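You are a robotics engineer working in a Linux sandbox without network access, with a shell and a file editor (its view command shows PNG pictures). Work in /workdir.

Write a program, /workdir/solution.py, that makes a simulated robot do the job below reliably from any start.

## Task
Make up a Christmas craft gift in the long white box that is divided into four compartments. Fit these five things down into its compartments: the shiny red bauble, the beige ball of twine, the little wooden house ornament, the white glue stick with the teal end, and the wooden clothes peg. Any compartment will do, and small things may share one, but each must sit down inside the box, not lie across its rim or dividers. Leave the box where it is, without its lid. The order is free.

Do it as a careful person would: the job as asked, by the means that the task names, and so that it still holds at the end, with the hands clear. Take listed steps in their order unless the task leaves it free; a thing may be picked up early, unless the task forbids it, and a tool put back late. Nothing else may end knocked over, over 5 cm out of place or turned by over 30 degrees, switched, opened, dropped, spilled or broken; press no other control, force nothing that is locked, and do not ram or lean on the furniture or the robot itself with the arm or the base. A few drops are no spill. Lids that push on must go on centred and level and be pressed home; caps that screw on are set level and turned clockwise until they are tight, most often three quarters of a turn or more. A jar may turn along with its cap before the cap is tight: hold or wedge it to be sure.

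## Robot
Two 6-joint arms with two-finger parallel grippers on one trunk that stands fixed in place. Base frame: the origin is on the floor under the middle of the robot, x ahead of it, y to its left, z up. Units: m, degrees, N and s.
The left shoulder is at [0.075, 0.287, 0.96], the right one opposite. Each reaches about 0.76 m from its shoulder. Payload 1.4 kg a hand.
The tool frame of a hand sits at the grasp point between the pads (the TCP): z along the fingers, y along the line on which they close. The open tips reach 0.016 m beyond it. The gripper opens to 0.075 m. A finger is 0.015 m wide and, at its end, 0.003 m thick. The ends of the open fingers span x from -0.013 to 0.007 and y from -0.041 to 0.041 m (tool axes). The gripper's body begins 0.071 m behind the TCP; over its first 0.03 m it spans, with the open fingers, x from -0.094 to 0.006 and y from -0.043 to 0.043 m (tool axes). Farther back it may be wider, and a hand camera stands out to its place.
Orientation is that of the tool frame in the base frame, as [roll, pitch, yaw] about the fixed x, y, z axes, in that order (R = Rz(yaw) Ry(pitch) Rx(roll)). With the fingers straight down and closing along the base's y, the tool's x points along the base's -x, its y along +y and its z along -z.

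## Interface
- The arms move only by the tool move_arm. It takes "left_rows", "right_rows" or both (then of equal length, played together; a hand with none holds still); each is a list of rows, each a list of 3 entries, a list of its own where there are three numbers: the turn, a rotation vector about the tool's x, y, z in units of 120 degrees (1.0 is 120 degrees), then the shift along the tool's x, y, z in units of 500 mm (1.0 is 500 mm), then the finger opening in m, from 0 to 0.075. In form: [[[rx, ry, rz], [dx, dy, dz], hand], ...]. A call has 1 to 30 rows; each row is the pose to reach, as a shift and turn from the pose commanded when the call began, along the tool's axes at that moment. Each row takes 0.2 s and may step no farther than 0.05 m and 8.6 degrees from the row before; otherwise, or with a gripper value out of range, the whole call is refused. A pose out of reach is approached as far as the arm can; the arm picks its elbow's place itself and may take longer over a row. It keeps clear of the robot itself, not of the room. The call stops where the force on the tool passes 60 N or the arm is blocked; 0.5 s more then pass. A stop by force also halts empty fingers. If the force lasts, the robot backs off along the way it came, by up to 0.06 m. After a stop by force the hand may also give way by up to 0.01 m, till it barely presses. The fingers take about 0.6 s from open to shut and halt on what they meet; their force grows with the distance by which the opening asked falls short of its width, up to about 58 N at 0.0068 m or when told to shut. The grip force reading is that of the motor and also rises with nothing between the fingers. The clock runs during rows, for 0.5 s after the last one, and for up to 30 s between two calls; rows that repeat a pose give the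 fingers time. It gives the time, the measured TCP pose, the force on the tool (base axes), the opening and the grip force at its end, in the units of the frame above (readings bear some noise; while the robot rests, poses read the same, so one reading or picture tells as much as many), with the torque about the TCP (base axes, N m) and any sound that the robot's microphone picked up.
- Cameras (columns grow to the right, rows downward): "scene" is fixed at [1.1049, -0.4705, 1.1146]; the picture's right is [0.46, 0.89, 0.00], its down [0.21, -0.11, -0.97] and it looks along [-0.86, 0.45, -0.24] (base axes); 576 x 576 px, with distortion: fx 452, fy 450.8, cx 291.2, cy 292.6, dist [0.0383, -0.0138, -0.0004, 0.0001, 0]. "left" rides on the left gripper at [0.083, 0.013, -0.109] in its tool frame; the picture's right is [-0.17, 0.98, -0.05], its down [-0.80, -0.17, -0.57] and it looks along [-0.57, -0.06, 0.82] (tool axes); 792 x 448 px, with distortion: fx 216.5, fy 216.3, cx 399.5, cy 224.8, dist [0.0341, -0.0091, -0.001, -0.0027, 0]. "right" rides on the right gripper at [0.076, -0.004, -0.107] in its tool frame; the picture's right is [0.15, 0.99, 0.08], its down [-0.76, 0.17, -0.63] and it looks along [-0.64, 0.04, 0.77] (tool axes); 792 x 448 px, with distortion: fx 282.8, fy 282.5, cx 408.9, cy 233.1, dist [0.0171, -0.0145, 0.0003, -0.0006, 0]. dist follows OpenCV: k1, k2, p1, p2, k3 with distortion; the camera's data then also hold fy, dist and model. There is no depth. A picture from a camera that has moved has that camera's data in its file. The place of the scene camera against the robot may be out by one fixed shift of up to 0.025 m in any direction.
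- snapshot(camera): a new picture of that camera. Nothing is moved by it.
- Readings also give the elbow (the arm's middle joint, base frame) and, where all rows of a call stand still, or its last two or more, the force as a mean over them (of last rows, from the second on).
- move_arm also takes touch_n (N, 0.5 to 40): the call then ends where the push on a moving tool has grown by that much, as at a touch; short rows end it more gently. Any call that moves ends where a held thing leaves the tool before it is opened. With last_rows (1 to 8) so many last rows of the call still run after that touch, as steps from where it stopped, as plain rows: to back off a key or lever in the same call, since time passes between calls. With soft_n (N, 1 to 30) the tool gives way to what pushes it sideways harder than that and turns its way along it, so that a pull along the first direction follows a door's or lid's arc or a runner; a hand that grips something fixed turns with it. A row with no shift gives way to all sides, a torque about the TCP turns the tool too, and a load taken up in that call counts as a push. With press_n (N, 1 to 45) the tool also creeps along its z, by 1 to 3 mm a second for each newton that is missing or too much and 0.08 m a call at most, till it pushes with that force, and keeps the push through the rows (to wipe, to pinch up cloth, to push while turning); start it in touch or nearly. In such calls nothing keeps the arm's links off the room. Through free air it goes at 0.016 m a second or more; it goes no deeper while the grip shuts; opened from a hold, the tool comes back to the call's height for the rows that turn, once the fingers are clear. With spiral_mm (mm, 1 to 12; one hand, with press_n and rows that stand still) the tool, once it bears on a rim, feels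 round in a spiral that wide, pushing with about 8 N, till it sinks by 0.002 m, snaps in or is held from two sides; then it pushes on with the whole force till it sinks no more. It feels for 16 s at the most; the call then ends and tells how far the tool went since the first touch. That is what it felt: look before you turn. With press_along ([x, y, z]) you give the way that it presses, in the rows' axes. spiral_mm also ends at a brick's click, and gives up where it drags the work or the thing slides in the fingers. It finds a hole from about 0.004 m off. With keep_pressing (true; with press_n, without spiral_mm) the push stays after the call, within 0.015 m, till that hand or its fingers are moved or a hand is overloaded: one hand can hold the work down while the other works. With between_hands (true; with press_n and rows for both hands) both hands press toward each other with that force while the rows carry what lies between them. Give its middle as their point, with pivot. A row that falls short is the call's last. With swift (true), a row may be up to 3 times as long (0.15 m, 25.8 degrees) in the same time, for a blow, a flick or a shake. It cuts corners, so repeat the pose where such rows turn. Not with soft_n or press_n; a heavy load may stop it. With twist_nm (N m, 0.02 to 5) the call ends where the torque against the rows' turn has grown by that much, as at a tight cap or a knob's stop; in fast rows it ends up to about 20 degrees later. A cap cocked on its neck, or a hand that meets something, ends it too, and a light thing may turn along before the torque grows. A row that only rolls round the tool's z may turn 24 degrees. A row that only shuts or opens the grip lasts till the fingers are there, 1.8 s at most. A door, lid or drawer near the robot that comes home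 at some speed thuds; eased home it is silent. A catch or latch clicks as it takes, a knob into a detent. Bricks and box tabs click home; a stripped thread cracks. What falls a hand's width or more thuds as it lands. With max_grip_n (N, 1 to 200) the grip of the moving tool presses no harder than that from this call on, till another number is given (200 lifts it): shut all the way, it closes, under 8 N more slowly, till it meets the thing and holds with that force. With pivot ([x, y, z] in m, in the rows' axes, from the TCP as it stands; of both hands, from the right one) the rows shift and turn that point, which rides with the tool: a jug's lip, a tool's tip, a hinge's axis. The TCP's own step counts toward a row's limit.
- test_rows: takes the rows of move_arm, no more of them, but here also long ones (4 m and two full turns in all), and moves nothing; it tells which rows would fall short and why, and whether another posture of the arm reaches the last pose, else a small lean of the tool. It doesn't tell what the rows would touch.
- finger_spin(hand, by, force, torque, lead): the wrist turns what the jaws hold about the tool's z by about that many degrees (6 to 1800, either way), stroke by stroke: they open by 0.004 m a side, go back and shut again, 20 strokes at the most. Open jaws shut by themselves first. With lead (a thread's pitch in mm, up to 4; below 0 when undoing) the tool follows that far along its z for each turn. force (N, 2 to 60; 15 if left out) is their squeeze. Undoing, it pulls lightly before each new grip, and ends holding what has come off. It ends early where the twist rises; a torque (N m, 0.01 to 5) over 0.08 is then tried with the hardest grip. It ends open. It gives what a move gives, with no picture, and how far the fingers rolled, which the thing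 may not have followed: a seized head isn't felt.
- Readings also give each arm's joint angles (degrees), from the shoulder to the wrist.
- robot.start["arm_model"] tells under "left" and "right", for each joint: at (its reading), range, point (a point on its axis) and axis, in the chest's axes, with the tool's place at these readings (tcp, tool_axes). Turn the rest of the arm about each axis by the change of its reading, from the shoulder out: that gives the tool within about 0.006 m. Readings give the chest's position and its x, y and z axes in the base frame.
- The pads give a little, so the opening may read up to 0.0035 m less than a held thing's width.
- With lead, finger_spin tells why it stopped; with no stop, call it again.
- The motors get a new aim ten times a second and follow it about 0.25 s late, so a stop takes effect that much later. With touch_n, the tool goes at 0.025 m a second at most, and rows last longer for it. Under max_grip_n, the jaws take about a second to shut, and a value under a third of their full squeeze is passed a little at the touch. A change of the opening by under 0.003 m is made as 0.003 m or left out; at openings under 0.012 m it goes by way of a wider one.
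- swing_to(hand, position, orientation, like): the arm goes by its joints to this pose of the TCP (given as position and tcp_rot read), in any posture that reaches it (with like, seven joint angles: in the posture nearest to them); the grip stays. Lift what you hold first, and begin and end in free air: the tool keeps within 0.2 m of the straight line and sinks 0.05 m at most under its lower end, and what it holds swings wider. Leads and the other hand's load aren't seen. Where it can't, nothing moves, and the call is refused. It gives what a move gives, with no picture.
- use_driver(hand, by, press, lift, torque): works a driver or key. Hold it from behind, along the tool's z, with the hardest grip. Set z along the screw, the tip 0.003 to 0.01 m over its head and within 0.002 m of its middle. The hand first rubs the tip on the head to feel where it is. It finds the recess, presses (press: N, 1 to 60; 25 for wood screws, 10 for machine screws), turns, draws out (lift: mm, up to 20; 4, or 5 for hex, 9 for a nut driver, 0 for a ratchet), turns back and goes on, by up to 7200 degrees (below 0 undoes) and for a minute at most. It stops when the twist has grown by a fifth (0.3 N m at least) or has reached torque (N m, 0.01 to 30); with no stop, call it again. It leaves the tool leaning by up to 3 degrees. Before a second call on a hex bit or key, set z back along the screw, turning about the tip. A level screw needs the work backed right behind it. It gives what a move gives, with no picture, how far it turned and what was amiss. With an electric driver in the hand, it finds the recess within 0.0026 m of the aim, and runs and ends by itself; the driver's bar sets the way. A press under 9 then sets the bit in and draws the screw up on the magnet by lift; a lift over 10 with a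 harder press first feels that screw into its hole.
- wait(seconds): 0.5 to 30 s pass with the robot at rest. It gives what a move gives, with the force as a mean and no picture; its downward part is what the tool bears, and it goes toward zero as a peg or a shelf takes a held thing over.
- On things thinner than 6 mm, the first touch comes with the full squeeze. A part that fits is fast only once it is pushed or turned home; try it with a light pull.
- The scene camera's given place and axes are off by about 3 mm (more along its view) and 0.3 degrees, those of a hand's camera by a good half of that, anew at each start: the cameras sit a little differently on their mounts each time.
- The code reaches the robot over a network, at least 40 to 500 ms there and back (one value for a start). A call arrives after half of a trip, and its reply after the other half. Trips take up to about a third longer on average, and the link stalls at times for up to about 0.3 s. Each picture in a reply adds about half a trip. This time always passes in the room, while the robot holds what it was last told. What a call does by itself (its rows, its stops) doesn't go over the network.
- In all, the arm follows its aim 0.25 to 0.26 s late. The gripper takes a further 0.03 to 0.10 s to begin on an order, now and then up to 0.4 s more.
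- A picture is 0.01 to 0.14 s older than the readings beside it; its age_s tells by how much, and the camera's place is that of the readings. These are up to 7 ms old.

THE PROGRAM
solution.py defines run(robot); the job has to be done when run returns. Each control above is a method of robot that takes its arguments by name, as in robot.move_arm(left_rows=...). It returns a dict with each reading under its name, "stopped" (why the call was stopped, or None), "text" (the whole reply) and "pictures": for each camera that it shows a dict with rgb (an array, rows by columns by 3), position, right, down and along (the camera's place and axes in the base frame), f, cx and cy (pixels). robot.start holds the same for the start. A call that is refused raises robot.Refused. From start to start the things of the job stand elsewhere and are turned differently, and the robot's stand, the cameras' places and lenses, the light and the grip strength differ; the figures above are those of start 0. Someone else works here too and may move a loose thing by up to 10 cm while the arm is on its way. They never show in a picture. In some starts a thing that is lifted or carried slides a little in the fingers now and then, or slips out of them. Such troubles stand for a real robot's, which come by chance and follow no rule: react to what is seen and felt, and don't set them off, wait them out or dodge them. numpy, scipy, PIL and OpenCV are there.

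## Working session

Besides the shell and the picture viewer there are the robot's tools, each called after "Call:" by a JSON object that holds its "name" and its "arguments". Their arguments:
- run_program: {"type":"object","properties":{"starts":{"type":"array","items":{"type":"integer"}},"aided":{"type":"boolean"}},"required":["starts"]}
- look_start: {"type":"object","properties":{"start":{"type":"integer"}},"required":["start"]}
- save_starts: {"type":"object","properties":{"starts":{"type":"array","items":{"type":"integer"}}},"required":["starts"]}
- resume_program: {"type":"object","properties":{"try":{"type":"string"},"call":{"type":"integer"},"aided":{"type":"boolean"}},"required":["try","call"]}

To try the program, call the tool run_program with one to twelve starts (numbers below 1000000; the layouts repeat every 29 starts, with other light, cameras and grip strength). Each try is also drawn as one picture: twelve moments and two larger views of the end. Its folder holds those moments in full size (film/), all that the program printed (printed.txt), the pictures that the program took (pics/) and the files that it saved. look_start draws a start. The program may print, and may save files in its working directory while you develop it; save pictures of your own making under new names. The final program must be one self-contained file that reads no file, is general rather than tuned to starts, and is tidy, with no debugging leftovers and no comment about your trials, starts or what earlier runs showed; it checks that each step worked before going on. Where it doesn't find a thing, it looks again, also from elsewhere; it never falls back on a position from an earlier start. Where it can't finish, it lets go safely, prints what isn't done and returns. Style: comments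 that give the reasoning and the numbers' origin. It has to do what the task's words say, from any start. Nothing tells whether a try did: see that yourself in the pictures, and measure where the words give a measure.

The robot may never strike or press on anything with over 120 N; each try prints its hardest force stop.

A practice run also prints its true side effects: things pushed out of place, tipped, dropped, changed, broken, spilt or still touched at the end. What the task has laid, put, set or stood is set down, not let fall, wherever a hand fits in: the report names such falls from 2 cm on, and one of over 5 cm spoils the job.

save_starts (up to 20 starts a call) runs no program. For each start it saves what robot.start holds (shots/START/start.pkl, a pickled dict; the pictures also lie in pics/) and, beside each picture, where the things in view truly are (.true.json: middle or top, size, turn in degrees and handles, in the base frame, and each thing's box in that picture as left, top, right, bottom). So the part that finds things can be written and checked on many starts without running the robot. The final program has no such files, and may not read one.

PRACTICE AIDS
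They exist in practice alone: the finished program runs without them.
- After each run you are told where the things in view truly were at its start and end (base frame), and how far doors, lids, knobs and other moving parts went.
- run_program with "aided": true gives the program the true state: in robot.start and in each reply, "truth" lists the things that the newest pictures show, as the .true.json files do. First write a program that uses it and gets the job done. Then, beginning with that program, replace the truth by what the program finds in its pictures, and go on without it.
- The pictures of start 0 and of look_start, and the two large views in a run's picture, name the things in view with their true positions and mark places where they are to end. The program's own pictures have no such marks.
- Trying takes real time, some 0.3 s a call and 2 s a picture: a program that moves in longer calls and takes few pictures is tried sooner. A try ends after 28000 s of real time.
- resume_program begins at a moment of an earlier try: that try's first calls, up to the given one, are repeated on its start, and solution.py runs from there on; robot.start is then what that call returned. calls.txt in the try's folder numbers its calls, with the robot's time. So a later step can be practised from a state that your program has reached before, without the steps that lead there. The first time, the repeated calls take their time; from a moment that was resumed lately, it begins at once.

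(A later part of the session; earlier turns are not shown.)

```bash
cd /workdir && cat parts/25_things.py parts/30_view.py
```

```text
def prism(outline, span, axis=2, **options):
    """A flat part: an outline in mm, drawn out along an axis."""
    corners = [np.insert(np.array(corner, float), axis, end) for corner in outline for end in span]
    return Solid(np.array(corners) * MM, **options)


def ring(a, b, count):
    angles = np.arange(count) * 2 * np.pi / count
    return np.c_[a * np.cos(angles), b * np.sin(angles)]


class Thing:
    """What is known of a thing beforehand (mm, degrees). It is gripped at its frame's origin.

    body, trim: convex parts; the body is gripped and searched for, the trim sticks out of it.
    bulk, loop: balls (x, y, z, radius) that fill the room which body and trim need.
    rests:      the ways it can lie, as (axis, angle, headings worth telling apart).
    colours:    for each colour, points that show it.
    outline:    the score that its outline gets in a good picture.
    flats:      the directions across which the pads can hold it; none if any will do.
    bite:       how far the fingertips should reach past its origin, at the least.
    slide:      how far from its origin the grip may be, along x and (pads across y) up z.
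    sway:       by how much it may be turned about its x, y and z when it is set down.
    """

    def __init__(self, name, body, bulk, rests, colours, outline, sway,
                 trim=(), loop=(), flats=(), bite=8, slide=(0, 0, 0)):
        self.name, self.outline = name, outline
        self.body, self.shape = Shape(*body), Shape(*body, *trim)
        self.trim = Shape(*trim) if trim else None
        self.loop = np.reshape(loop, (-1, 4)) * MM
        self.balls = np.vstack([np.array(bulk) * MM, self.loop])
        self.colours = {colour: np.array(points) * MM for colour, points in colours.items()}
        self.flats = np.reshape([flats, np.negative(flats)], (-1, 3))
        self.bite, self.slide, self.sway = bite * MM, np.array(slide) * MM, np.array(sway) * DEG
        self.rests = []
        for axis, angle, headings in rests:
            rest = pose(about(axis, angle * DEG))
            rest[2, 3] = -apply(rest, self.body.corners)[:, 2].min()
            self.rests.append(pose(about(2, np.arange(headings) * 2 * np.pi / headings)) @ rest)


# All sizes were measured off calibrated pictures of the things.
GABLE = np.array([(19.5, -28), (28.8, 1.4), (-1, 30.7), (-19.6, 6), (-19.5, -28)])
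HOUSE_LOOP = np.array([(0, 30), (9, 37), (13.5, 44), (12, 52), (7, 60), (0, 65)])
BAUBLE_LOOP = np.array([(34, 0), (40, 8), (47, 14.5), (57, 13.5), (66, 8), (74, 0)])
PEG_HALF = np.array([(-36, 6.6), (-36, 5.2), (-5, 0.6), (36, 0.6), (36, 5.5)])
CORE = np.vstack([np.eye(3), -np.eye(3)])

BAUBLE = Thing(
    "red bauble",
    body=[turned(27.4 * ring(1, 1, 48)[np.arange(-11, 12, 2)], spacing=9 * MM)],
    trim=[turned([(5.7, 26), (5.7, 32)], sides=10, axis=0, spacing=2 * MM),
          prism([*BAUBLE_LOOP, *BAUBLE_LOOP * (1, -1)], (-0.1, 0.1), spacing=3 * MM)],
    bulk=[(0, 0, 0, 27.5)],
    loop=[(28, 0, 0, 6.5)] + [(x, s * y, 0, 1.5) for x, y in BAUBLE_LOOP[1:] for s in (1, -1)],
    rests=[(1, 0, 1)], colours={"red": 18 * CORE}, outline=0.45, sway=(70, 45, 45))
TWINE = Thing(
    "ball of twine",
    body=[turned([(25, -29.5), (30, -24.5), (31.9, -14.5), (32.5, 0), (31.9, 15.5),
                  (28.8, 25.5), (19, 29)], sides=20),
          turned([(5.8, 29.3), (5.8, 29.4)], sides=12)],
    # Taken 4 mm slimmer all round: it only just fits, and its round foot guides it in.
    bulk=[(x, y, z, 15) for x, y in ring(12, 12, 8) for z in (-14.5, 14.5)],
    rests=[(1, 0, 1), (1, 90, 24)], colours={"wound": 18 * CORE}, outline=0.42,
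    sway=(15, 15, 15), flats=[(x, y, 0) for x, y in ring(1, 1, 120)[:60]])
HOUSE = Thing(
    "wooden house",
    body=[prism(GABLE, (-11.5, 11.5), axis=1, creases=True),
          prism(ring(6, 9.5, 12) + (0.3, -13), (-12.2, -12), axis=1)],
    trim=[prism([*HOUSE_LOOP, *HOUSE_LOOP * (-1, 1)], (-2.1, -1.9), axis=0, spacing=3 * MM)],
    bulk=([(x, y, z, 5) for x, z in 0.87 * GABLE for y in (-7, 7)]
          + [(x, 0, z, 12) for x, z in ((-8, -16), (9, -16), (-8, 3), (15, 0), (0, 14))]),
    loop=[(-2, s * y, z, 1.5) for y, z in HOUSE_LOOP[1:] for s in (1, -1)],
    rests=[(0, 0, 36), (0, 90, 36), (0, -90, 36), (1, -90, 36), (1, 72.5, 36)],
    colours={"wood": CORE * (12, 5, 8) + (2, 0, 7)}, outline=0.36,
    sway=(8, 10, 8), flats=[(0, 1, 0), (1, 0, 0)], slide=(10, 0, 15))
GLUE = Thing(
    "glue stick",
    body=[turned([(12.4, -47.5), (12.4, 47.5)], sides=16, axis=0)],
    bulk=[(x, 0, 0, 12.5) for x in np.linspace(-38, 38, 7)],
    rests=[(1, 0, 60)],
    colours={"teal": [(x, 0, 0) for x in (22, 28, 34, 40)],
             "white": [(x, 0, 0) for x in (-20, -14, -8, -2)]}, outline=0.45,
    sway=(60, 20, 20), flats=[(0, y, z) for y, z in ring(1, 1, 120)[:60]], slide=(15, 0, 0))
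PEG = Thing(
    "clothes peg",
    body=[prism(PEG_HALF * (1, side), (-4, 4)) for side in (1, -1)],
    bulk=[(x, 0, 1, 6) for x in np.linspace(-33, 33, 9)],
    rests=[(0, 0, 72), (0, 90, 36)],
    colours={"wood": [(x, y, 2) for x in (-12, 20, 28) for y in (-3.5, 3.5)],
             "spring": [(-2, 0, 4)], "slit": [(x, 0, 4) for x in (-20, -14, 10, 12)]},
    outline=0.18, sway=(45, 25, 25), flats=[(0, 1, 0), (0, 0, 1)], bite=2, slide=(12, 0, 0))
THINGS = PEG, GLUE, BAUBLE, TWINE, HOUSE  # the lowest first: they are least in the fingers' way

# The box's frame: the origin under its middle, on the table, x along its length.
BOX_X, BOX_Y, BOX_TOP, WALL, FLOOR = 135, 64.7, 65.5, 1.6, 1.3
DIVIDER_PITCH, DIVIDER_TOP, DIVIDER = 67, 57, 2.2
BOX = Shape(
    *[block((-BOX_X, BOX_X), (s * BOX_Y, s * (BOX_Y - WALL)), (0, BOX_TOP), spacing=8 * MM)
      for s in (1, -1)],
    *[block((s * BOX_X, s * (BOX_X - WALL)), (-BOX_Y, BOX_Y), (0, BOX_TOP), spacing=8 * MM)
      for s in (1, -1)],
    *[block((x - DIVIDER / 2, x + DIVIDER / 2), (WALL - BOX_Y, BOX_Y - WALL),
            (FLOOR, DIVIDER_TOP), spacing=8 * MM) for x in (-DIVIDER_PITCH, 0, DIVIDER_PITCH)],
    block((-BOX_X, BOX_X), (-BOX_Y, BOX_Y), (0, FLOOR), drawn=False))

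# A finger is a wedge. Its sections in mm: (tool z, back x, front x, thickness).
FINGER = [(16, -8, 6.2, 1.6), (-12, -30, 6.7, 5.5), (-40, -52, 5.7, 17.8), (-54, -96, 5.7, 23)]


def finger_section(section, gap, side):
    z, back, front, thickness = section
    return np.array([(x, side * (gap / MM / 2 + 0.5 + y), z)
                     for x in (back, front) for y in (0, thickness)]) * MM


def gripper_shape(gap):
    """The gripper as its own camera sees it; only the fingers' lower parts have edges."""
    parts = [block((-90, 6), (-gap / MM / 2 - 25, gap / MM / 2 + 25), (-75, -61), drawn=False),
             block((-90, 0), (-50, 50), (-140, -70), drawn=False)]
    for side in (1, -1):
        sections = [finger_section(s, gap, side) for s in FINGER + [(-66, -96, 5.7, 23)]]
        for k, (low, high) in enumerate(zip(sections, sections[1:])):
            part = Solid(np.vstack([low, high]), 2 * MM, drawn=k < 2)
            edges = part.edges
            part.edges = edges[((edges[:, 5] != 0) | (edges[:, 2] > 0)) & (edges[:, 0] > -40 * MM)]
            parts.append(part)
    return Shape(*parts)


# ------------------------------------------------------------------ pictures

FAINT_EDGE = 1.5  # Lab units a pixel; the wood's grain stays mostly under this


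def ramp(value, zero, one):
    return np.clip((value - zero) / (one - zero), 0, 1)


def sample(image, pixels):
    """Bilinear values of an image at pixels (n, m, 2)."""
    return cv2.remap(image, pixels.astype(np.float32), None, cv2.INTER_LINEAR)


def dots(image):
    """By how much each pixel tops a whole ring round it; edges and lines do not."""
    away = np.hypot(*np.mgrid[-8:9, -8:9]).round()
    return image - np.min([cv2.dilate(image, np.uint8(away == radius)) for radius in (4, 8)], 0)


class View:
    """A picture from a hand, with its lens, its camera's pose and its colour gradients."""

    def __init__(self, picture, hand=None, joints=None, gap=None):
        self.hand, self.joints, self.gap = hand, joints, gap
        self.rgb = np.ascontiguousarray(picture["rgb"], np.uint8)
        self.size = np.array(self.rgb.shape[1::-1])
        self.focal = np.array([picture["f"], picture.get("fy", picture["f"])])
        self.centre = np.array([picture["cx"], picture["cy"]])
        self.lens = np.asarray(picture.get("dist", np.zeros(5)))
        axes = np.array([picture["right"], picture["down"], picture["along"]]).T
        self.pose = pose(turn(turn_vector(axes)), picture["position"])
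        self.usable = np.zeros(self.rgb.shape[:2], np.uint8)
        self.usable[3:-3, 3:-3] = 1
        self.lab = cv2.cvtColor(self.rgb.astype(np.float32) / 255, cv2.COLOR_RGB2Lab)
        # Shadows and wood grain mostly change lightness, so hue counts for more.
        colour = cv2.GaussianBlur(self.lab, (0, 0), 0.7) * np.float32([1, 1.5, 1.5])
        self.dx = cv2.Scharr(colour, -1, 1, 0) / 32
        self.dy = cv2.Scharr(colour, -1, 0, 1) / 32
        self.fields, self.colours = {}, {}

    def pixels(self, points):
        """Pixels of points in the camera's own frame."""
        depth = np.maximum(points[..., 2], 5 * MM)
        x, y = points[..., 0] / depth, points[..., 1] / depth
        k1, k2, p1, p2, k3 = self.lens
        # The lens polynomial only holds out to the picture's corners.
        r2 = np.minimum(x * x + y * y, norm(0.55 * self.size / self.focal) ** 2)
        inside = r2 / (x * x + y * y + 1e-12)
        gain = 1 + r2 * (k1 + r2 * (k2 + r2 * k3)) + 2 * inside * (p1 * y + p2 * x)
        return np.stack([x * gain + p2 * r2, y * gain + p1 * r2], -1) * self.focal + self.centre

    def project(self, points):
        return self.pixels(apply(inverse(self.pose), points))

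    def index(self, pixels):
        """Flat index of the nearest pixel; what lies outside lands on the border."""
        column = np.clip(pixels[..., 0] + 0.5, 0, self.size[0] - 1).astype(np.int32)
        row = np.clip(pixels[..., 1] + 0.5, 0, self.size[1] - 1).astype(np.int32)
        return row * np.int32(self.size[0]) + column

    def shows(self, pixels):
        return self.usable.ravel()[self.index(pixels)] > 0

    def unhidden(self, points, others):
        """Which points (camera's frame) lie behind none of the (shape, pose) pairs."""
        shown = points[:, 2] > 20 * MM
        for shape, where in others:
            local = inverse(where) @ self.pose
            shown[shown] = ~shape.hides(apply(local, points[shown]), local[:3, 3])
        return shown

    def has_in_sight(self, points, others=()):
        return self.shows(self.pixels(points)) & self.unhidden(points, others)

    def blank(self, shape, where, border=4):
        """Leave out the pixels that a shape covers."""
        for part in shape.parts:
            corners = self.project(apply(where, part.corners)).round().astype(np.int32)
            hull = cv2.convexHull(corners)
            cv2.fillConvexPoly(self.usable, hull, 0)
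            cv2.polylines(self.usable, [hull], True, 0, 2 * border)
        self.fields = {}

    def field(self, blur):
        """Edge directions as complex numbers of twice their angle, at most 1 long.

        Clutter of all directions averages to nothing in this form, and taking off
        the wide mean cancels the wood's grain, so only true outlines score.
        """
        if blur not in self.fields:
            slope = self.dx + 1j * self.dy
            power = (self.dx ** 2 + self.dy ** 2).sum(-1)
            field = (slope ** 2).sum(-1) / (power + FAINT_EDGE ** 2) * self.usable
            field = field.astype(np.complex64)[..., None].view(np.float32)
            field = cv2.GaussianBlur(field, (0, 0), blur) - cv2.GaussianBlur(field, (0, 0), 6 + blur)
            self.fields[blur] = (field * self.usable[..., None]).view(np.complex64).ravel()
        return self.fields[blur]

    def colour(self, name):
        """How much each pixel looks like a colour or texture (0 to 1). Hues are taken
        against the table's, the commonest warm one, which undoes the camera's cast."""
        if not self.colours:
            logs = np.log(cv2.GaussianBlur(self.rgb.astype(np.float32), (0, 0), 0.8) + 4)
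            red, blue = logs[..., 0] - logs[..., 1], logs[..., 2] - logs[..., 1]
            light = logs.mean(-1)
            table = self.usable > 0
            table &= light > np.percentile(light[table], 25)
            table &= red - blue > np.median((red - blue)[table])
            red, blue = red - np.median(red[table]), blue - np.median(blue[table])
            detail = cv2.GaussianBlur(np.abs(light - cv2.GaussianBlur(light, (0, 0), 2)), (0, 0), 2)
            spot = cv2.getStructuringElement(cv2.MORPH_ELLIPSE, (19, 19))
            self.colours = {
                "red": ramp(red, 0.2, 0.4) * ramp(blue, -0.05, 0.1),
                "teal": ramp(-red, 0.3, 0.5) * ramp(blue, 0.15, 0.3),
                "white": ramp(blue - red, 0.15, 0.35) * ramp(-red, 0.55, 0.4),
                "wood": ramp(np.abs(red), 0.3, 0.18) * ramp(np.abs(blue), 0.36, 0.22),
                "wound": ramp(np.abs(red + 0.05), 0.35, 0.25) * ramp(detail, 0.002, 0.008),
                "spring": ramp(dots(blue - red + 0.3 * light), 0.03, 0.15),
                "slit": ramp(cv2.morphologyEx(light, cv2.MORPH_BLACKHAT, spot), 0.04, 0.2)}
        return self.colours[name].ravel()

    def outline(self, shape, poses):
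        """A shape's visible edge points at each pose: the pose's index, the point in
        the camera's frame, its pixel, and its piece of edge in pixels."""
        local = inverse(self.pose) @ poses
        which, edge = shape.outline(inverse(local)[:, :3, 3])
        rotation = local[which, :3, :3]
        points = np.einsum("nij,nj->ni", rotation, shape.edges[edge, :3]) + local[which, :3, 3]
        steps = np.einsum("nij,nj->ni", rotation, shape.edges[edge, 3:6])
        pixels = self.pixels(points)
        return which, points, pixels, (self.pixels(points + 0.1 * steps) - pixels) * 10

    def slid(self, points, shifts):
        """Pixel index of points (camera's frame) under each small shift (outer frame)."""
        pixels = self.pixels(points)
        rates = np.stack([self.pixels(points + MM * axis) - pixels
                          for axis in self.pose[:3, :3]], 1).astype(np.float32)
        moved = (shifts / MM).astype(np.float32) @ rates
        return self.index(moved + pixels[:, None].astype(np.float32))

    def tint(self, colour, inside, poses, shifts, others=()):
        """How many of a thing's points have this colour, and how many are in sight
        (as poses x shifts)."""
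        points = apply(inverse(self.pose) @ poses, inside).reshape(-1, 3)
        index = self.slid(points, shifts)
        shown = self.usable.ravel()[index] * self.unhidden(points, others)[:, None]
        size = len(poses), len(inside), len(shifts)
        return np.array([(self.colour(colour)[index] * shown).reshape(size).sum(1),
                         shown.reshape(size).sum(1)])

    def match(self, shape, poses, shifts=np.zeros((1, 3)), blur=0.6, others=()):
        """How well the outline lies on edges for each pose and small shift, and how
        much of it is in sight (both 0 to 1, as poses x shifts)."""
        which, points, pixels, steps = self.outline(shape, poses)
        length = norm(steps)
        weight = length / np.bincount(which, length, len(poses))[which]
        weight *= self.unhidden(points, others)
        wanted = (unit(steps) @ [-1j, -1]) ** 2 * weight
        index = self.slid(points, shifts)
        first = np.searchsorted(which, np.arange(len(poses)))
        scores = (self.field(blur)[index] * wanted.astype(np.complex64)[:, None]).real
        seen = self.usable.ravel()[index] * weight.astype(np.float32)[:, None]
        return np.add.reduceat(scores, first), np.add.reduceat(seen, first)

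    def edge_offsets(self, pixels, steps, width):
        """How far across each piece of outline the picture's edge lies, looking about
        `width` pixels to either side: normals, offsets and their trust (0 to 1)."""
        along = unit(steps)
        across = along[:, ::-1] * [1, -1]
        offsets = np.arange(-np.ceil(3 * width + 1), np.ceil(3 * width + 1) + 0.1, 0.5)
        slope = 0
        for slide in (-1.5, 0, 1.5):
            line = (pixels + slide * along)[:, None] + offsets[:, None] * across[:, None]
            slope = slope + (sample(self.dx, line) * across[:, :1, None]
                             + sample(self.dy, line) * across[:, 1:, None]) / 3
        slope = norm(slope)
        before, here, after = slope[:, :-2], slope[:, 1:-1], slope[:, 2:]
        peak = (here > before) & (here >= after) & self.shows(line[:, 1:-1])
        place = offsets[1:-1] + peak * 0.25 * (after - before) / (2 * here - before - after + 1e-9)
        # Strong edges outvote faint ones, near ones far ones.
        strength = here ** 2 / (here ** 2 + (2 * FAINT_EDGE) ** 2)
        votes = peak * strength * np.exp(-0.5 * (place / width) ** 2)
        best = votes.argmax(1)[:, None]
        vote = np.take_along_axis(votes, best, 1)[:, 0]
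        return across, np.take_along_axis(place, best, 1)[:, 0], vote / (votes.sum(1) + 0.15)

    def pull(self, shape, where, width, others=()):
        """Normal equations for the twist (in the thing's frame) that lays its outline
        on the picture's edges."""
        _, points, pixels, steps = self.outline(shape, where[None])
        keep = self.has_in_sight(points, others)
        if not keep.any():
            return np.zeros((6, 6)), np.zeros(6)
        points, pixels, steps = points[keep], pixels[keep], steps[keep]
        across, offset, trust = self.edge_offsets(pixels, steps, width)
        local = inverse(self.pose) @ where
        rate = np.stack([((self.pixels(points + 0.1 * MM * axis) - pixels) * across).sum(-1)
                         for axis in local[:3, :3].T], -1) / (0.1 * MM)
        rate = np.hstack([rate, np.cross(apply(inverse(local), points), rate)])
        # Neighbouring points err together: count 15 px of edge as one measurement.
        weight = trust * norm(steps) / 15 / (0.5 * width) ** 2
        return rate.T @ (rate * weight[:, None]), rate.T @ (offset * weight)


def fit(views, shape, where, spread, widths=(3, 2, 1.5, 1, 1, 1), expected=None, others=()):
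    """Refine a shape's pose on the edges of some views.

    `spread` is the covariance of its twist from `expected`, in its own frame.
    Returns the pose and the information matrix that the pictures gave.
    """
    expected = where if expected is None else expected
    firmness = np.linalg.inv(spread)
    for width in widths:
        pulls = [view.pull(shape, where, width, others) for view in views]
        known, push = sum(p[0] for p in pulls), sum(p[1] for p in pulls)
        home = untwist(inverse(where) @ expected)
        where = where @ twist(np.linalg.solve(known + firmness, push + firmness @ home))
    return where, known


def carried(matrix):
    """The 6 x 6 matrix that takes a twist in a pose's own frame to the outer frame."""
    rotation, place = matrix[:3, :3], matrix[:3, 3]
    return np.block([[rotation, np.cross(place, rotation.T).T], [np.zeros((3, 3)), rotation]])


def covariance(shift, angle, frame=np.eye(4)):
    """Covariance of a twist with these spreads (mm, degrees) along a frame's axes."""
    root = carried(frame) * np.r_[np.ones(3) * shift * MM, np.ones(3) * angle * DEG]
    return root @ root.T


def grid(*axes):
    return np.stack(np.meshgrid(*axes, indexing="ij"), -1).reshape(-1, len(axes))
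```

```bash
cd /workdir && cat parts/40_find.py parts/50_calib.py
```

```text
# ------------------------------------------------------------ finding things

def resting_spread(where, height=0.3, lean=0.1):
    """Covariance for a thing that may slide and turn on a level top."""
    return covariance(np.array([6, 6, height]), np.array([lean, lean, 8]),
                      pose(where[:3, :3].T))


def colour_agreement(views, thing, poses, shifts, others=()):
    """0 to 1, by that colour of the thing which the views bear out least."""
    shares = []
    for colour, inside in thing.colours.items():
        right, shown = sum(view.tint(colour, inside, poses, shifts, others) for view in views)
        shares.append((right + 0.1) / (shown + 0.2))
    return ramp(np.min(shares, 0), 0.05, 0.7)


def likeness(views, thing, where, others=()):
    """How well the views bear out a thing at a pose (about 0.5 at best), and how many
    views' worth of it they have in sight. Both outline and colours have to agree.
    Each view may be out by 2 mm, which is how well the cameras' places are known."""
    shifts = grid(*[np.arange(-2, 3) * MM] * 2, [0])
    total = seen = 0.0
    for view in views:
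        edges, share = view.match(thing.body, where[None], shifts, 0.8, others)
        total += (edges * colour_agreement([view], thing, where[None], shifts, others)).max()
        seen += share.mean()
    return total / (seen + 0.1 * len(views)), seen


def search(views, thing, low, high, height, rests, others=(), tries=8):
    """Look for a thing lying at a height, between two corners on the table.
    Returns (likeness, pose) of the best places, best first."""
    step, cell = 3 * MM, 14
    offsets = (np.arange(cell) - (cell - 1) / 2) * step
    shifts = grid(offsets, offsets, [0])
    count = np.ceil((np.array(high) - low) / (cell * step)).astype(int)
    middles = grid(*[(a + b) / 2 + (np.arange(n) - (n - 1) / 2) * cell * step
                     for a, b, n in zip(low, high, count)], [height])
    peaks = []
    for middle in middles:
        poses = shifted(rests, middle)
        near = [view for view in views if view.has_in_sight(
            apply(inverse(view.pose), poses[0, :3, 3] + shifts[::13]), others).any()]
        agreement = colour_agreement(near, thing, poses, shifts) if near else np.zeros(1)
        if agreement.max() < 0.3:
            continue
        edges, seen = np.sum([view.match(thing.body, poses, shifts, 1.3) for view in near], 0)
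        score = agreement * edges / (seen + 0.25 * len(views))
        for _ in range(2):
            k, j = np.unravel_index(score.argmax(), score.shape)
            peaks.append((score[k, j], shifted(poses[k], shifts[j])))
            # The runner-up has to differ: an outline may fit both ways round.
            alike = np.einsum("nij,ij->n", poses[:, :3, :3], poses[k, :3, :3]) > 2
            score[np.ix_(alike, norm(shifts - shifts[j]) < 15 * MM)] = -1
    peaks.sort(key=lambda peak: -peak[0])
    peaks = [(likeness(views, thing, where, others)[0], where) for _, where in peaks[:4 * tries]]
    peaks.sort(key=lambda peak: -peak[0])
    found = []
    for _, where in peaks[:tries]:
        where, _ = fit(views, thing.body, where, resting_spread(where, 1.5), (2, 1.5, 1, 1),
                       others=others)
        found.append((likeness(views, thing, where, others)[0], where))
    return sorted(found, key=lambda peak: -peak[0])


# The outline of the true box scores 0.45 to 0.6 of what is in sight, false ones under 0.35.
BOX_CLEAR, BOX_FAINT = 0.45, 0.36
BoxFit = namedtuple("BoxFit", "score clarity seen known")


def likeliest(view, poses, shifts, count):
    """Those few of the poses, each at its best shift, at which the box fits roughly."""
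    scores = np.vstack([view.match(BOX, poses[k:k + 50], shifts, 3)[0]
                        for k in range(0, len(poses), 50)])
    best = np.argsort(-scores.max(1))[:count]
    return shifted(poses[best], shifts[scores[best].argmax(1)])


def fit_box(view, starts, spread, expected, others):
    """The best fit of the box from some starting poses; `seen` is in the camera's frame."""
    fits = []
    for start in starts:
        where, known = fit([view], BOX, start, spread, (6, 4, 4, 3, 3, 2, 2, 1.5, 1, 1, 1),
                           expected, others)
        score, share = np.ravel(view.match(BOX, where[None], others=others))
        fits.append(BoxFit(score, score / (share + 0.01), inverse(view.pose) @ where, known))
    return max(fits, key=lambda found: found.score)


# --------------------------------------------------------------- calibration

class Calibration:
    """Where the hands, their cameras and the box truly are.

    The hands lie centimetres and degrees from where they are read, but for steady
    reasons: the joints' zeros, the links' sag, the arm's seat and the camera's mount.
    A Kalman filter learns these from every picture of the box and of the fingers.
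    """

    # An arm's errors: the joints' zeros, the sag of arm and wrist, the seat's and the
    # mount's twist, and 16 slow waves over the postures for what these leave unexplained.
    # Their usual values and spreads were fitted to pictures of the box.
    WAVES = RANDOM.normal(0, 1.4, (6, 8))
    USUAL = np.r_[np.zeros(6), 0.4, 1.3, np.zeros(4), -1.1, np.zeros(103)] * DEG
    ARM_SPREAD = np.r_[np.array([0.3, 0.4, 0.4, 2.2, 1.5, 2.5, 0.3, 1.3]) * DEG,
                       np.repeat([7 * MM, 0.5 * DEG, 2.5 * MM, 0.25 * DEG], 3),
                       np.repeat([0.5 * MM, 0.04 * DEG], 48)]
    PART = {"left": np.arange(116), "right": np.arange(116, 232), "box": np.arange(232, 236)}
    SCATTER = 0.5, 0.08  # mm and degrees that differ from picture to picture
    SURPRISE = 22  # chi-square of six numbers that chance passes once in a thousand

    def __init__(self, start):
        self.mount = {hand: inverse(read_pose(start, hand)) @ View(start["pictures"][hand]).pose
                      for hand in SIDE}
        # The box (x, y, z, heading) is somewhere ahead, on a top of a desk's height.
        self.state = np.r_[self.USUAL, self.USUAL, 0.55, 0, 0.76, 0]
        self.spread = np.diag(np.r_[self.ARM_SPREAD, self.ARM_SPREAD, 0.3, 0.3, 0.015, 3] ** 2)

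    def values(self, part, state=None):
        return (self.state if state is None else state)[..., self.PART[part]]

    def box(self, state=None):
        values = self.values("box", state)
        return pose(about(2, values[..., 3]), values[..., :3])

    def errors(self, hand, joints, state=None):
        """At these readings: the joints' errors, and the poses that go before and after
        the kinematics."""
        zeros, sag, seat, _, waves = np.split(self.values(hand, state), [6, 8, 14, 20], -1)
        slopes = np.cumsum(joints[..., 1:4], -1) - [0, ELBOW_STRAIGHT, 0]
        # A link's weight bends the joints before it; the links get lighter outward.
        load = np.zeros_like(joints)
        load[..., 1:4] = np.sin(slopes) @ [[1, 0, 0], [0.6, 0.6, 0], [0.15, 0.15, 1]]
        load[..., 4] = 0.5 * np.sin(joints[..., 4]) * np.cos(slopes[..., 2])
        phases = joints @ self.WAVES
        rest = np.einsum("...ij,...j->...i", waves.reshape(waves.shape[:-1] + (6, 16)),
                         np.concatenate([np.cos(phases), np.sin(phases)], -1))
        base = pose(place=arm_base(hand))
        return (zeros + np.repeat(sag, 3, -1) * load, base @ twist(seat) @ inverse(base),
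                twist(rest))

    def tool(self, hand, joints, state=None):
        """The true tool pose at joint readings."""
        bend, before, after = self.errors(hand, joints, state)
        return before @ forward(hand, joints + bend) @ after

    def joints(self, hand, tool, rounds=3):
        """The joint readings at which the tool truly has this pose."""
        joints = backward(hand, tool)
        for _ in range(rounds):
            bend, before, after = self.errors(hand, joints)
            joints = backward(hand, inverse(before) @ tool @ inverse(after)) - bend
        return joints

    def eye(self, hand, state=None):
        """The camera's pose in the tool's frame."""
        return self.mount[hand] @ twist(self.values(hand, state)[..., 14:20])

    def camera(self, view, state=None):
        return self.tool(view.hand, view.joints, state) @ self.eye(view.hand, state)

    def box_from(self, view):
        """The box's pose in a view's camera frame, as a function of the state."""
        return lambda state: inverse(self.camera(view, state)) @ self.box(state)

    def loosen_box(self, shift, angle):
        """Allow for the box having slid by about so many mm and degrees."""
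        index = self.PART["box"]
        self.spread[index, index] += np.array([shift * MM, shift * MM, 0, angle * DEG]) ** 2

    def loosen_arm(self, hand, share):
        """Give the arm's errors, but for the camera's mount, back a share of their spread."""
        index = self.PART[hand][:14]
        self.spread[index, index] += (share * self.ARM_SPREAD[:14]) ** 2

    def linearised(self, predict, state):
        """A predicted pose, the rates of its twist by the state, and its own scatter."""
        poses = predict(state + 1e-6 * np.eye(len(state) + 1, len(state), -1))
        rates = untwist(inverse(poses[0]) @ poses[1:]).T / 1e-6
        return poses[0], rates, covariance(*self.SCATTER, inverse(poses[0]))

    def doubt(self, predict):
        _, rates, scatter = self.linearised(predict, self.state)
        return rates @ self.spread @ rates.T + scatter

    def learn(self, predict, seen, known):
        """Take in a pose seen with the information `known`, unless it is unbelievable."""
        state = self.state
        for _ in range(4):
            expected, rates, scatter = self.linearised(predict, state)
            miss = untwist(inverse(expected) @ seen) + rates @ (state - self.state)
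            doubt = rates @ self.spread @ rates.T + scatter + 2 * np.linalg.inv(known + np.eye(6))
            gain = np.linalg.solve(doubt, rates @ self.spread).T
            state = self.state + gain @ miss
        if miss @ np.linalg.solve(doubt, miss) > self.SURPRISE:
            return False
        self.state, self.spread = state, self.spread - gain @ doubt @ gain.T
        return True

    def sight_fingers(self, view):
        """Learn the camera's mount from the outline of the fingers."""
        view.pose = self.eye(view.hand)
        fingers = gripper_shape(view.gap)
        shifts = grid(*[np.arange(-9, 9.1, 0.75) * MM] * 3)
        where = pose(place=shifts[view.match(fingers, pose()[None], shifts, 1.2)[0].argmax()])
        where, known = fit([view], fingers, where, covariance(3, 0.25, view.pose),
                           (2, 1.5, 1, 1), pose())
        return self.learn(lambda state: inverse(self.eye(view.hand, state)),
                          inverse(view.pose) @ where, known)

    def sight_box(self, view, others=()):
        """Learn from the box's outline about where it is expected. True if it is there,
        False if it is not, None if too little of it is in sight to tell."""
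        view.pose, box = self.camera(view), self.box()
        if view.match(BOX, box[None], others=others)[1] < 0.2:
            return None
        doubt = 2 * self.doubt(self.box_from(view)) + covariance(np.array([1, 1, 0]), 0.2)
        best = fit_box(view, box[None], doubt, box, others)
        if best.clarity < BOX_CLEAR:
            poses = box @ twist(RANDOM.multivariate_normal(np.zeros(6), doubt / 2, 300))
            shifts = grid(*[np.arange(-3, 4) * 5 * MM] * 2, [0])
            starts = likeliest(view, poses, shifts, 4)
            best = max(best, fit_box(view, starts, doubt, box, others), key=lambda f: f.score)
        sighting = self.box_from(view), best.seen, best.known
        learnt = best.clarity > BOX_FAINT and self.learn(*sighting)
        if not learnt and best.clarity > BOX_CLEAR and best.score > 0.2:
            # So clear a sight is right: either the box has slid or the filter is too sure.
            self.loosen_box(8, 3)
            self.loosen_arm(view.hand, 0.4)
            learnt = self.learn(*sighting)
        view.pose = self.camera(view)
        return bool(learnt)

    def find_box(self, views, others=()):
        """Search views for the box anywhere in reach; the fullest sight of it counts."""
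        fits = []
        for view in views:
            view.pose = self.camera(view)
            height = self.box()[2, 3]
            middles = grid(np.arange(0.38, 0.76, 0.09), np.arange(-0.27, 0.28, 0.09),
                           height + np.array([-15, 0, 15]) * MM)
            headings = pose(about(2, np.arange(0, 180, 5) * DEG))
            poses = np.concatenate([shifted(headings, middle) for middle in middles])
            starts = likeliest(view, poses, grid(*[np.arange(-7, 8) * 6 * MM] * 2, [0]), 10)
            fits.append((fit_box(view, starts, covariance(20, 4), None, others), view))
            if fits[-1][0].score > BOX_CLEAR:
                break
        best, view = max(fits, key=lambda pair: pair[0].score)
        if best.clarity < BOX_FAINT or best.score < BOX_FAINT / 2:
            return False
        # The box looks the same turned by half a turn: keep the nearer heading.
        flipped = (view.pose @ best.seen)[:3, 0] @ self.box()[:3, 0] < 0
        self.loosen_box(100, 45)
        half_turn = pose(about(2, np.pi * flipped))
        if not self.learn(lambda state: self.box_from(view)(state) @ half_turn,
                          best.seen, best.known):
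            return False
        return any([self.sight_box(other, others) for other in views if other is not view])
```

```bash
cd /workdir && cat parts/60_arm.py parts/70_plan.py
```

```text
# ---------------------------------------------------------------------- arms

WIDEST = 75 * MM


def within_reach(joints):
    """Room (radians) that a posture leaves. A nearly straight elbow follows badly, so
    it counts as ending 10 degrees early."""
    return np.minimum(joint_room(joints), joints[..., 2] - JOINT_LOW[2] - 10 * DEG)


def pointing(hand, place, tilt, heading):
    """A tool pose with the fingers down, tilted away from the arm's base (degrees)."""
    out = np.arctan2(*(place - arm_base(hand))[1::-1])
    return pose(about(2, out) @ about(1, np.pi - tilt * DEG) @ about(2, out - heading * DEG), place)


class Arm:
    """One arm, moved by true tool poses.

    `aim` is the posture last commanded and `joints` the one read. Friction holds each
    joint a little behind its aim, on the side that it came from (`drag`, -1 to 1).
    """

    FRICTION = np.array([0.14, 0.45, 0.35, 0.22, 0.15, 0.2]) * DEG  # a low measured lag

    def __init__(self, robot, hand, calibration):
        self.robot, self.hand, self.calibration = robot, hand, calibration
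        self.note(robot.start)
        self.aim, self.drag, self.opening = self.joints, np.zeros(6), min(self.gap, WIDEST)

    def note(self, reply):
        self.reply = reply
        self.joints = backward(self.hand, read_pose(reply, self.hand))
        self.gap = reply[self.hand + "_finger_gap"]

    def tool(self):
        return self.calibration.tool(self.hand, self.joints)

    def posture(self, tool):
        """Joints for a tool pose; if that is too far, the hand tilts outward till it reaches."""
        out = unit(np.cross(tool[:3, 3] - arm_base(self.hand), UP))
        tilted = pose(turn(np.arange(60)[:, None] * DEG * out) @ tool[:3, :3], tool[:3, 3])
        joints = self.calibration.joints(self.hand, tilted)
        joints[:, 4:] = np.clip(joints[:, 4:], JOINT_LOW[4:] + DEG, JOINT_HIGH[4:] - DEG)
        return joints[np.minimum(within_reach(joints), 0).argmax()]

    def send(self, aims, pace=1.0, **options):
        """Command a run of postures, cut into rows of 40 mm and 8 degrees (times `pace`)
        at most. False if the robot stopped or fell short."""
        rows = [self.aim]
        for aim in aims:
            fine = forward(self.hand, np.linspace(rows[-1], aim, 21))
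            steps = untwist(inverse(fine[:-1]) @ fine[1:])
            size = np.maximum(norm(steps[:, :3]) / 0.04, norm(steps[:, 3:]) / (8 * DEG)).max()
            rows += list(np.linspace(rows[-1], aim, int(20 * size / pace) + 2)[1:])
        for first in range(0, len(rows) - 1, 30):
            batch = np.array(rows[first:first + 31])
            poses = forward(self.hand, batch)
            options[self.hand + "_rows"] = [
                [list(step[3:] / (120 * DEG)), list(step[:3] / 0.5), float(self.opening)]
                for step in untwist(inverse(poses[0]) @ poses[1:])]
            reply = self.robot.move_arm(**options)
            self.note(reply)
            self.aim = batch[-1]
            if reply["stopped"] or any("out of reach" in key for key in reply):
                self.aim, self.drag = self.joints, np.zeros(6)  # it now holds where it is
                return False
        return True

    def follow(self, postures, pace=1.0):
        """Move so that the readings pass through these postures."""
        aims, aim, last = [], self.aim, self.joints
        for posture in postures:
            drag = np.clip(self.drag + (posture - last) / (0.25 * DEG), -1, 1)
            aim = aim + self.FRICTION * (drag - self.drag)
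            if abs(posture - last).max() > 8 * DEG:
                aims.append(aim + 0.05 * (posture - last))  # all joints break loose together
            aim, last, self.drag = aim + posture - last, posture, drag
            aims.append(aim)
        return self.send(aims, pace)

    def settle(self, tool, tolerance=0.8 * MM):
        """Correct in free air till the tool is at a pose."""
        posture = self.posture(tool)
        for _ in range(4):
            miss = untwist(inverse(forward(self.hand, self.joints)) @ forward(self.hand, posture))
            if norm(miss[:3]) < tolerance and norm(miss[3:]) < DEG:
                return
            self.follow([posture])

    def grip(self, opening, **options):
        self.opening = np.clip(opening, 0, WIDEST)
        self.send([self.aim] * 3, **options)

    def look(self):
        """A picture from this hand, its own gripper left out."""
        view = View(self.robot.snapshot(camera=self.hand)["pictures"][self.hand], self.hand,
                    gap=self.gap)
        view.joints = backward(self.hand, view.pose @ inverse(self.calibration.mount[self.hand]))
        return view


# ------------------------------------------------------------------ planning
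# The fingers flare to 10 cm, the compartments are 6.5 cm wide and the far ones lie at
# the end of the arms' reach. So grip and resting place are chosen together, by a random
# search for the least risk. Room is reckoned with balls, as rows of (x, y, z, radius).

PICK_PLAY, RELEASE_PLAY = 20 * MM, 6 * MM  # opening beyond a thing's width
GENTLE_FALL = 15 * MM  # from 2 cm on a thing counts as let fall


def gripper_balls():
    """The shut gripper's balls, and by how much of the gap each moves along y."""
    rows = []
    levels, *sizes = np.array(FINGER[::-1]).T
    for z in np.linspace(15, -54, 12):
        back, front, thick = (np.interp(z, levels, size) for size in sizes)
        spots = [(back, 1), (front, 1)] + [(x, thick) for x in np.linspace(back, front, 4)]
        rows += [(x, side * y, z, 1, side / 2) for x, y in spots for side in (1, -1)]
    rows += [(x, side * 12, -68, 16, side / 2) for x in (-82, -44, -6) for side in (1, -1)]
    rows += [(x, y, -86, 24, 0) for x in (-76, -12) for y in (-25, 25)]  # the body
    rows += [(-44, 0, z, 42, 0) for z in (-115, -145, -175)]  # motor and wrist
    rows += [(90, 0, -124, 17, 0), (55, 0, -124, 15, 0), (20, 0, -120, 15, 0)]  # the camera
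    rows = np.array(rows, np.float32)
    return rows[:, :4] * MM, rows[:, 4:] * np.float32([0, 1, 0, 0])


GRIPPER, GRIPPER_PARTING = gripper_balls()


def balls_at(where, balls):
    balls = np.float32(np.broadcast_to(balls, where.shape[:-2] + balls.shape[-2:]))
    return np.concatenate([apply(np.float32(where), balls[..., :3]), balls[..., 3:]], -1)


def gripper_at(tool, gap):
    gap = np.float32(np.minimum(gap, WIDEST))
    return balls_at(tool, GRIPPER + gap[..., None, None] * GRIPPER_PARTING)


def past_corner(a, b):
    """Signed distance from the quarter plane in which a and b are both negative."""
    return np.where(np.minimum(a, b) > 0, np.sqrt(a * a + b * b), np.maximum(a, b))


def slot_sides(slot):
    """Where compartment 0 to 3 begins and ends along the box."""
    low = np.where(slot > 0, (slot - 2) * DIVIDER_PITCH + DIVIDER / 2, WALL - BOX_X)
    high = np.where(slot < 3, (slot - 1) * DIVIDER_PITCH - DIVIDER / 2, BOX_X - WALL)
    return np.float32(low * MM), np.float32(high * MM)


def slot_at(place):
    """The compartment at a place in the box's frame; None beside the box."""
    if abs(place[0]) < BOX_X * MM and abs(place[1]) < BOX_Y * MM:
        return np.clip(np.floor(place[0] / (DIVIDER_PITCH * MM)) + 2, 0, 3)
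    return None


def box_room(balls, slot=None):
    """Clearance of balls (box frame) that come down beside the box or into a compartment."""
    x, y, z, radius = np.moveaxis(balls, -1, 0)
    z = z - 2 * MM  # a finger's edge dips between two of its balls
    over_rim = z - BOX_TOP * MM
    beside = past_corner(abs(x) - BOX_X * MM, abs(y) - BOX_Y * MM)
    room = past_corner(beside, over_rim)
    if slot is not None:
        low, high = slot_sides(np.asarray(slot)[..., None])
        within = np.minimum(past_corner(-beside - WALL * MM, over_rim),
                            past_corner(np.minimum(x - low, high - x), z - DIVIDER_TOP * MM))
        # Only the hand's large parts may hang outside: a wall could pass between small balls.
        room = np.where(radius > 14 * MM, np.maximum(within, room), within)
    return (room - radius).min(-1)


def ball_room(coming, lying):
    """Clearance of balls (..., n, 4) that come from above to balls (m, 4) that lie there."""
    room = np.full(coming.shape[:-1], np.float32(0.1))
    if len(lying):
        outside = np.maximum((lying[:, :3] - lying[:, 3:]).min(0) - UP - coming[..., :3],
                             coming[..., :3] - (lying[:, :3] + lying[:, 3:]).max(0))
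        near = outside.max(-1) < coming[..., 3] + 15 * MM
        x, y, z, radius = coming[near].T.copy()
        room[near] = np.min([np.sqrt((x - a) ** 2 + (y - b) ** 2 + np.maximum(z - c, 0) ** 2) - r
                             for a, b, c, r in np.float32(lying)], 0) - radius
    return room.min(-1)


def risk(room):
    """1 at a touch, falling off with 2.5 mm, which is about how exactly the hand moves."""
    depth = -np.float64(room) / (2.5 * MM)
    return np.where(depth < 0, np.exp(np.minimum(depth, 0)), (1 + depth) ** 2)


def reach_risk(calibration, hand, tool):
    """Risk of a tool pose, and of the last 15 mm down to it; a degree counts as 1 mm."""
    room = np.minimum(*[within_reach(calibration.joints(hand, shifted(tool, rise * UP), 1))
                        for rise in (0, 0.015)])
    joints = backward(hand, tool)
    too_far = norm((forward(hand, joints) - tool)[..., :3, 3])
    # Past 50 degrees of tilt the forearm comes down among the things on the table.
    flat = np.maximum(np.arccos(-0.999 * tool[..., 2, 2]) - 50 * DEG, 0) / (15 * DEG)
    return risk(room / DEG * MM - too_far) + flat ** 2 + 0.5 * (1 + tool[..., 2, 2])


Way = namedtuple("Way", "risk side slot genes opening pick grasp spot lying coming")


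def among(ways, index):
    return Way(*[field[index] for field in ways])


class Planner:
    """The ways to take one thing from where it lies and set it into the box.

    A way has the fingers' opening and the tool's pose at the pick, the thing's pose in
    the tool's frame (`grasp`) and in the box's at the release (`spot`), and the balls of
    the thing (`lying`) and of thing and gripper (`coming`) there. It is made from 16
    genes between -1 and 1: eight for the grip and eight for the spot.
    """

    def __init__(self, calibration, thing, where, around):
        self.calibration, self.thing, self.where = calibration, thing, where
        self.around = around  # the balls of each other thing, in the box's frame
        self.reserved = []  # those of the things and grippers that are still to come
        self.held = None  # once gripped: the grasp, and the gap between the pads

    def grips(self, hand, genes):
        """For genes of grips: risk, opening, tool pose, grasp and the width held."""
        thing, rotation = self.thing, self.where[:3, :3]
        heading, cant, lean, slide, climb, bite, skew, tip = genes.T
        across = (about(2, np.pi * heading) @ about(0, 45 * DEG * cant))[:, :, 1] @ rotation
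        if len(thing.flats):
            across = thing.flats[(across @ thing.flats.T).argmax(1)]
        spans = across @ thing.body.corners.T
        width, middle = np.ptp(spans, axis=1), (spans.max(1) + spans.min(1)) / 2
        point = np.c_[slide, 0 * slide, np.maximum(climb, 0) * abs(across[:, 1])] * thing.slide
        point += across * (middle - (point * across).sum(1))[:, None]
        y = across @ rotation.T
        x = unit(np.cross(UP + 1e-6, y))
        upright = pose(np.stack([x, y, np.cross(x, y)], -1), apply(self.where, point))
        bite = thing.bite + (3 + 7 * bite) * MM
        # The pad's middle line runs back from the tip by 0.3 mm for each mm up.
        leaning = (pose(about(1, -(10 + 65 * lean) * DEG))
                   @ pose(place=np.c_[MM + 0.3 * bite, 0 * bite, bite - 16 * MM]))
        grasp = inverse(upright @ leaning) @ self.where
        # The hand may come askew: the light thing then turns square to the pads as they shut.
        tool = upright @ pose(about(2, 30 * DEG * skew ** 3) @ about(0, 30 * DEG * tip ** 3)) @ leaning
        needed = 2 * abs(apply(inverse(tool) @ self.where, thing.shape.corners)[..., 1]).max(1)
        opening = np.minimum(needed + PICK_PLAY, WIDEST)

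        to_box = inverse(self.calibration.box())
        gripper = gripper_at(to_box @ tool, opening)
        risks = (reach_risk(self.calibration, hand, tool) + risk(bite - thing.bite + 4 * MM)
                 + risk(2 * (gripper[..., 2] - gripper[..., 3]).min(1) + 4 * MM)
                 + risk(box_room(gripper, slot_at((to_box @ self.where)[:3, 3])))
                 + sum(risk(ball_room(gripper, balls) - 3 * MM) for balls in self.around)
                 + 0.05 * slide ** 2 + (point[:, 2] / (30 * MM)) ** 2 + 0.3 * y[:, 2] ** 2
                 + 2 * skew ** 4 + 6 * tip ** 4)
        if len(thing.loop):
            x, y, z, radius = np.moveaxis(balls_at(grasp, thing.loop), -1, 0)
            # Distance from a shut finger: from its tip, its front, its slanting back, its pad.
            off = np.max([z - 16 * MM, x - 7 * MM, 0.62 * z - 0.79 * x - 16.5 * MM,
                          width[:, None] / 2 - abs(y)], 0)
            risks += risk((np.minimum(off, z + 66 * MM) - radius).min(1) + 2 * MM)
        return risks, opening, tool, grasp, width

    def ways(self, hand, genes):
        thing, box = self.thing, self.calibration.box()
        if self.held:
            grasp, width = (np.repeat([value], len(genes), 0) for value in self.held)
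            risks, opening, pick = 0, width, self.where @ inverse(grasp)
        else:
            risks, opening, pick, grasp, width = self.grips(hand, genes[:, :8])
        sway, (heading, drop, slot, along, across) = genes[:, 8:11], genes[:, 11:].T
        slot = np.floor(1.999 * slot + 2)
        spot = pose(about(2, np.pi * heading) @ self.where[:3, :3] @ turn(sway * thing.sway))
        balls = balls_at(spot, thing.balls)
        least = (balls[..., :3] - balls[..., 3:]).min(1).T
        most = (balls[..., :3] + balls[..., 3:]).max(1).T
        inner = (BOX_Y - WALL) * MM
        for k, share, (low, high) in (0, along, slot_sides(slot)), (1, across, (-inner, inner)):
            spot[:, k, 3] = ((1 - share) * (low - least[k]) + (1 + share) * (high - most[k])) / 2
        spot[:, 2, 3] = FLOOR * MM - least[2] + (drop + 1) ** 2 * 9 * MM
        rest = FLOOR * MM - (thing.body.corners @ self.where[2, :3]).min()
        fall = np.maximum(spot[:, 2, 3] - rest, 0)
        place = spot @ inverse(grasp)
        lying, gripper = balls_at(spot, thing.balls), gripper_at(place, width + RELEASE_PLAY)
        coming = np.concatenate([lying, gripper], 1)
        # A finger that grazes a wall only nudges the box; a thing on its top edge is stuck.
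        risks = (risks + reach_risk(self.calibration, hand, box @ place)
                 + risk(box_room(lying, slot) + MM) + risk(box_room(gripper, slot) + 2.5 * MM)
                 + risk((gripper[..., 2] - gripper[..., 3]).min(1) + 3 * MM)
                 + sum(risk(ball_room(coming, balls)) for balls in self.around)
                 + sum(risk(ball_room(lying * [1, 1, -1, 1], balls * [1, 1, -1, 1]))
                       for balls in self.reserved)
                 + 0.3 * fall / GENTLE_FALL + (fall / GENTLE_FALL) ** 3 + 0.05 * (sway ** 2).sum(1))
        if thing is BAUBLE:  # its loop has to end under the dividers' tops, too
            risks += risk(DIVIDER_TOP * MM + fall - lying[:, 1:, 2].max(1))
        return Way(risks, np.full(len(genes), SIDE[hand]), slot, genes, opening, pick, grasp, spot,
                   lying, coming)

    def search(self, hand, seeds=np.zeros((0, 16)), slot=None, rounds=30):
        """The least risky way for each of 15 parts of each compartment (or of one), best
        first. Keeping them all lets things make room for each other."""
        genes = np.vstack([seeds, RANDOM.uniform(-1, 1, (1500, 16))])
        kept, kept_risks = np.zeros((0, 16)), np.zeros(0)
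        for scale in np.geomspace(0.4, 0.08, rounds):
            if slot is not None:
                genes[:, 13] = (slot - 1.5) / 2
            risks = np.r_[kept_risks, self.ways(hand, genes).risk]
            genes, risks = np.vstack([kept, genes])[risks.argsort()], np.sort(risks)
            parts = np.floor((0.9995 * genes[:, 13:] + 1) / 2 * [4, 3, 5]) @ [15, 5, 1]
            first = np.sort(np.unique(parts, return_index=True)[1])
            kept, kept_risks = genes[first], risks[first]
            odds = 1 / (kept_risks + 1)
            genes = kept[RANDOM.choice(len(kept), 500, p=odds / odds.sum())]
            genes += (RANDOM.normal(0, scale, genes.shape) * RANDOM.exponential(1, (500, 1))
                      * (RANDOM.random(genes.shape) < 0.3))
            genes[:, [0, 11]] = wrap(np.pi * genes[:, [0, 11]]) / np.pi
            genes = np.clip(genes, -1, 1)
        return self.ways(hand, kept)


def arrange(options):
    """One way for each thing, in their order, so that together they risk least."""
    beam = [(0.0, [])]
    for ways in options:
        longer = []
        for total, chosen in beam:
            risks = total + ways.risk + sum(risk(ball_room(ways.coming, way.lying))
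                                            + 0.1 * (ways.slot == way.slot) for way in chosen)
            longer += [(risks[k], chosen + [among(ways, k)]) for k in np.argsort(risks)[:25]]
        longer.sort(key=lambda entry: entry[0])
        # No more than four alike in their compartments, or these would crowd out the rest.
        beam, counts = [], Counter()
        for total, chosen in longer:
            slots = tuple(way.slot for way in chosen)
            counts[slots] += 1
            if counts[slots] <= (4 if len(chosen) > 1 else 15) and len(beam) < 120:
                beam.append((total, chosen))
    return beam[0]
```

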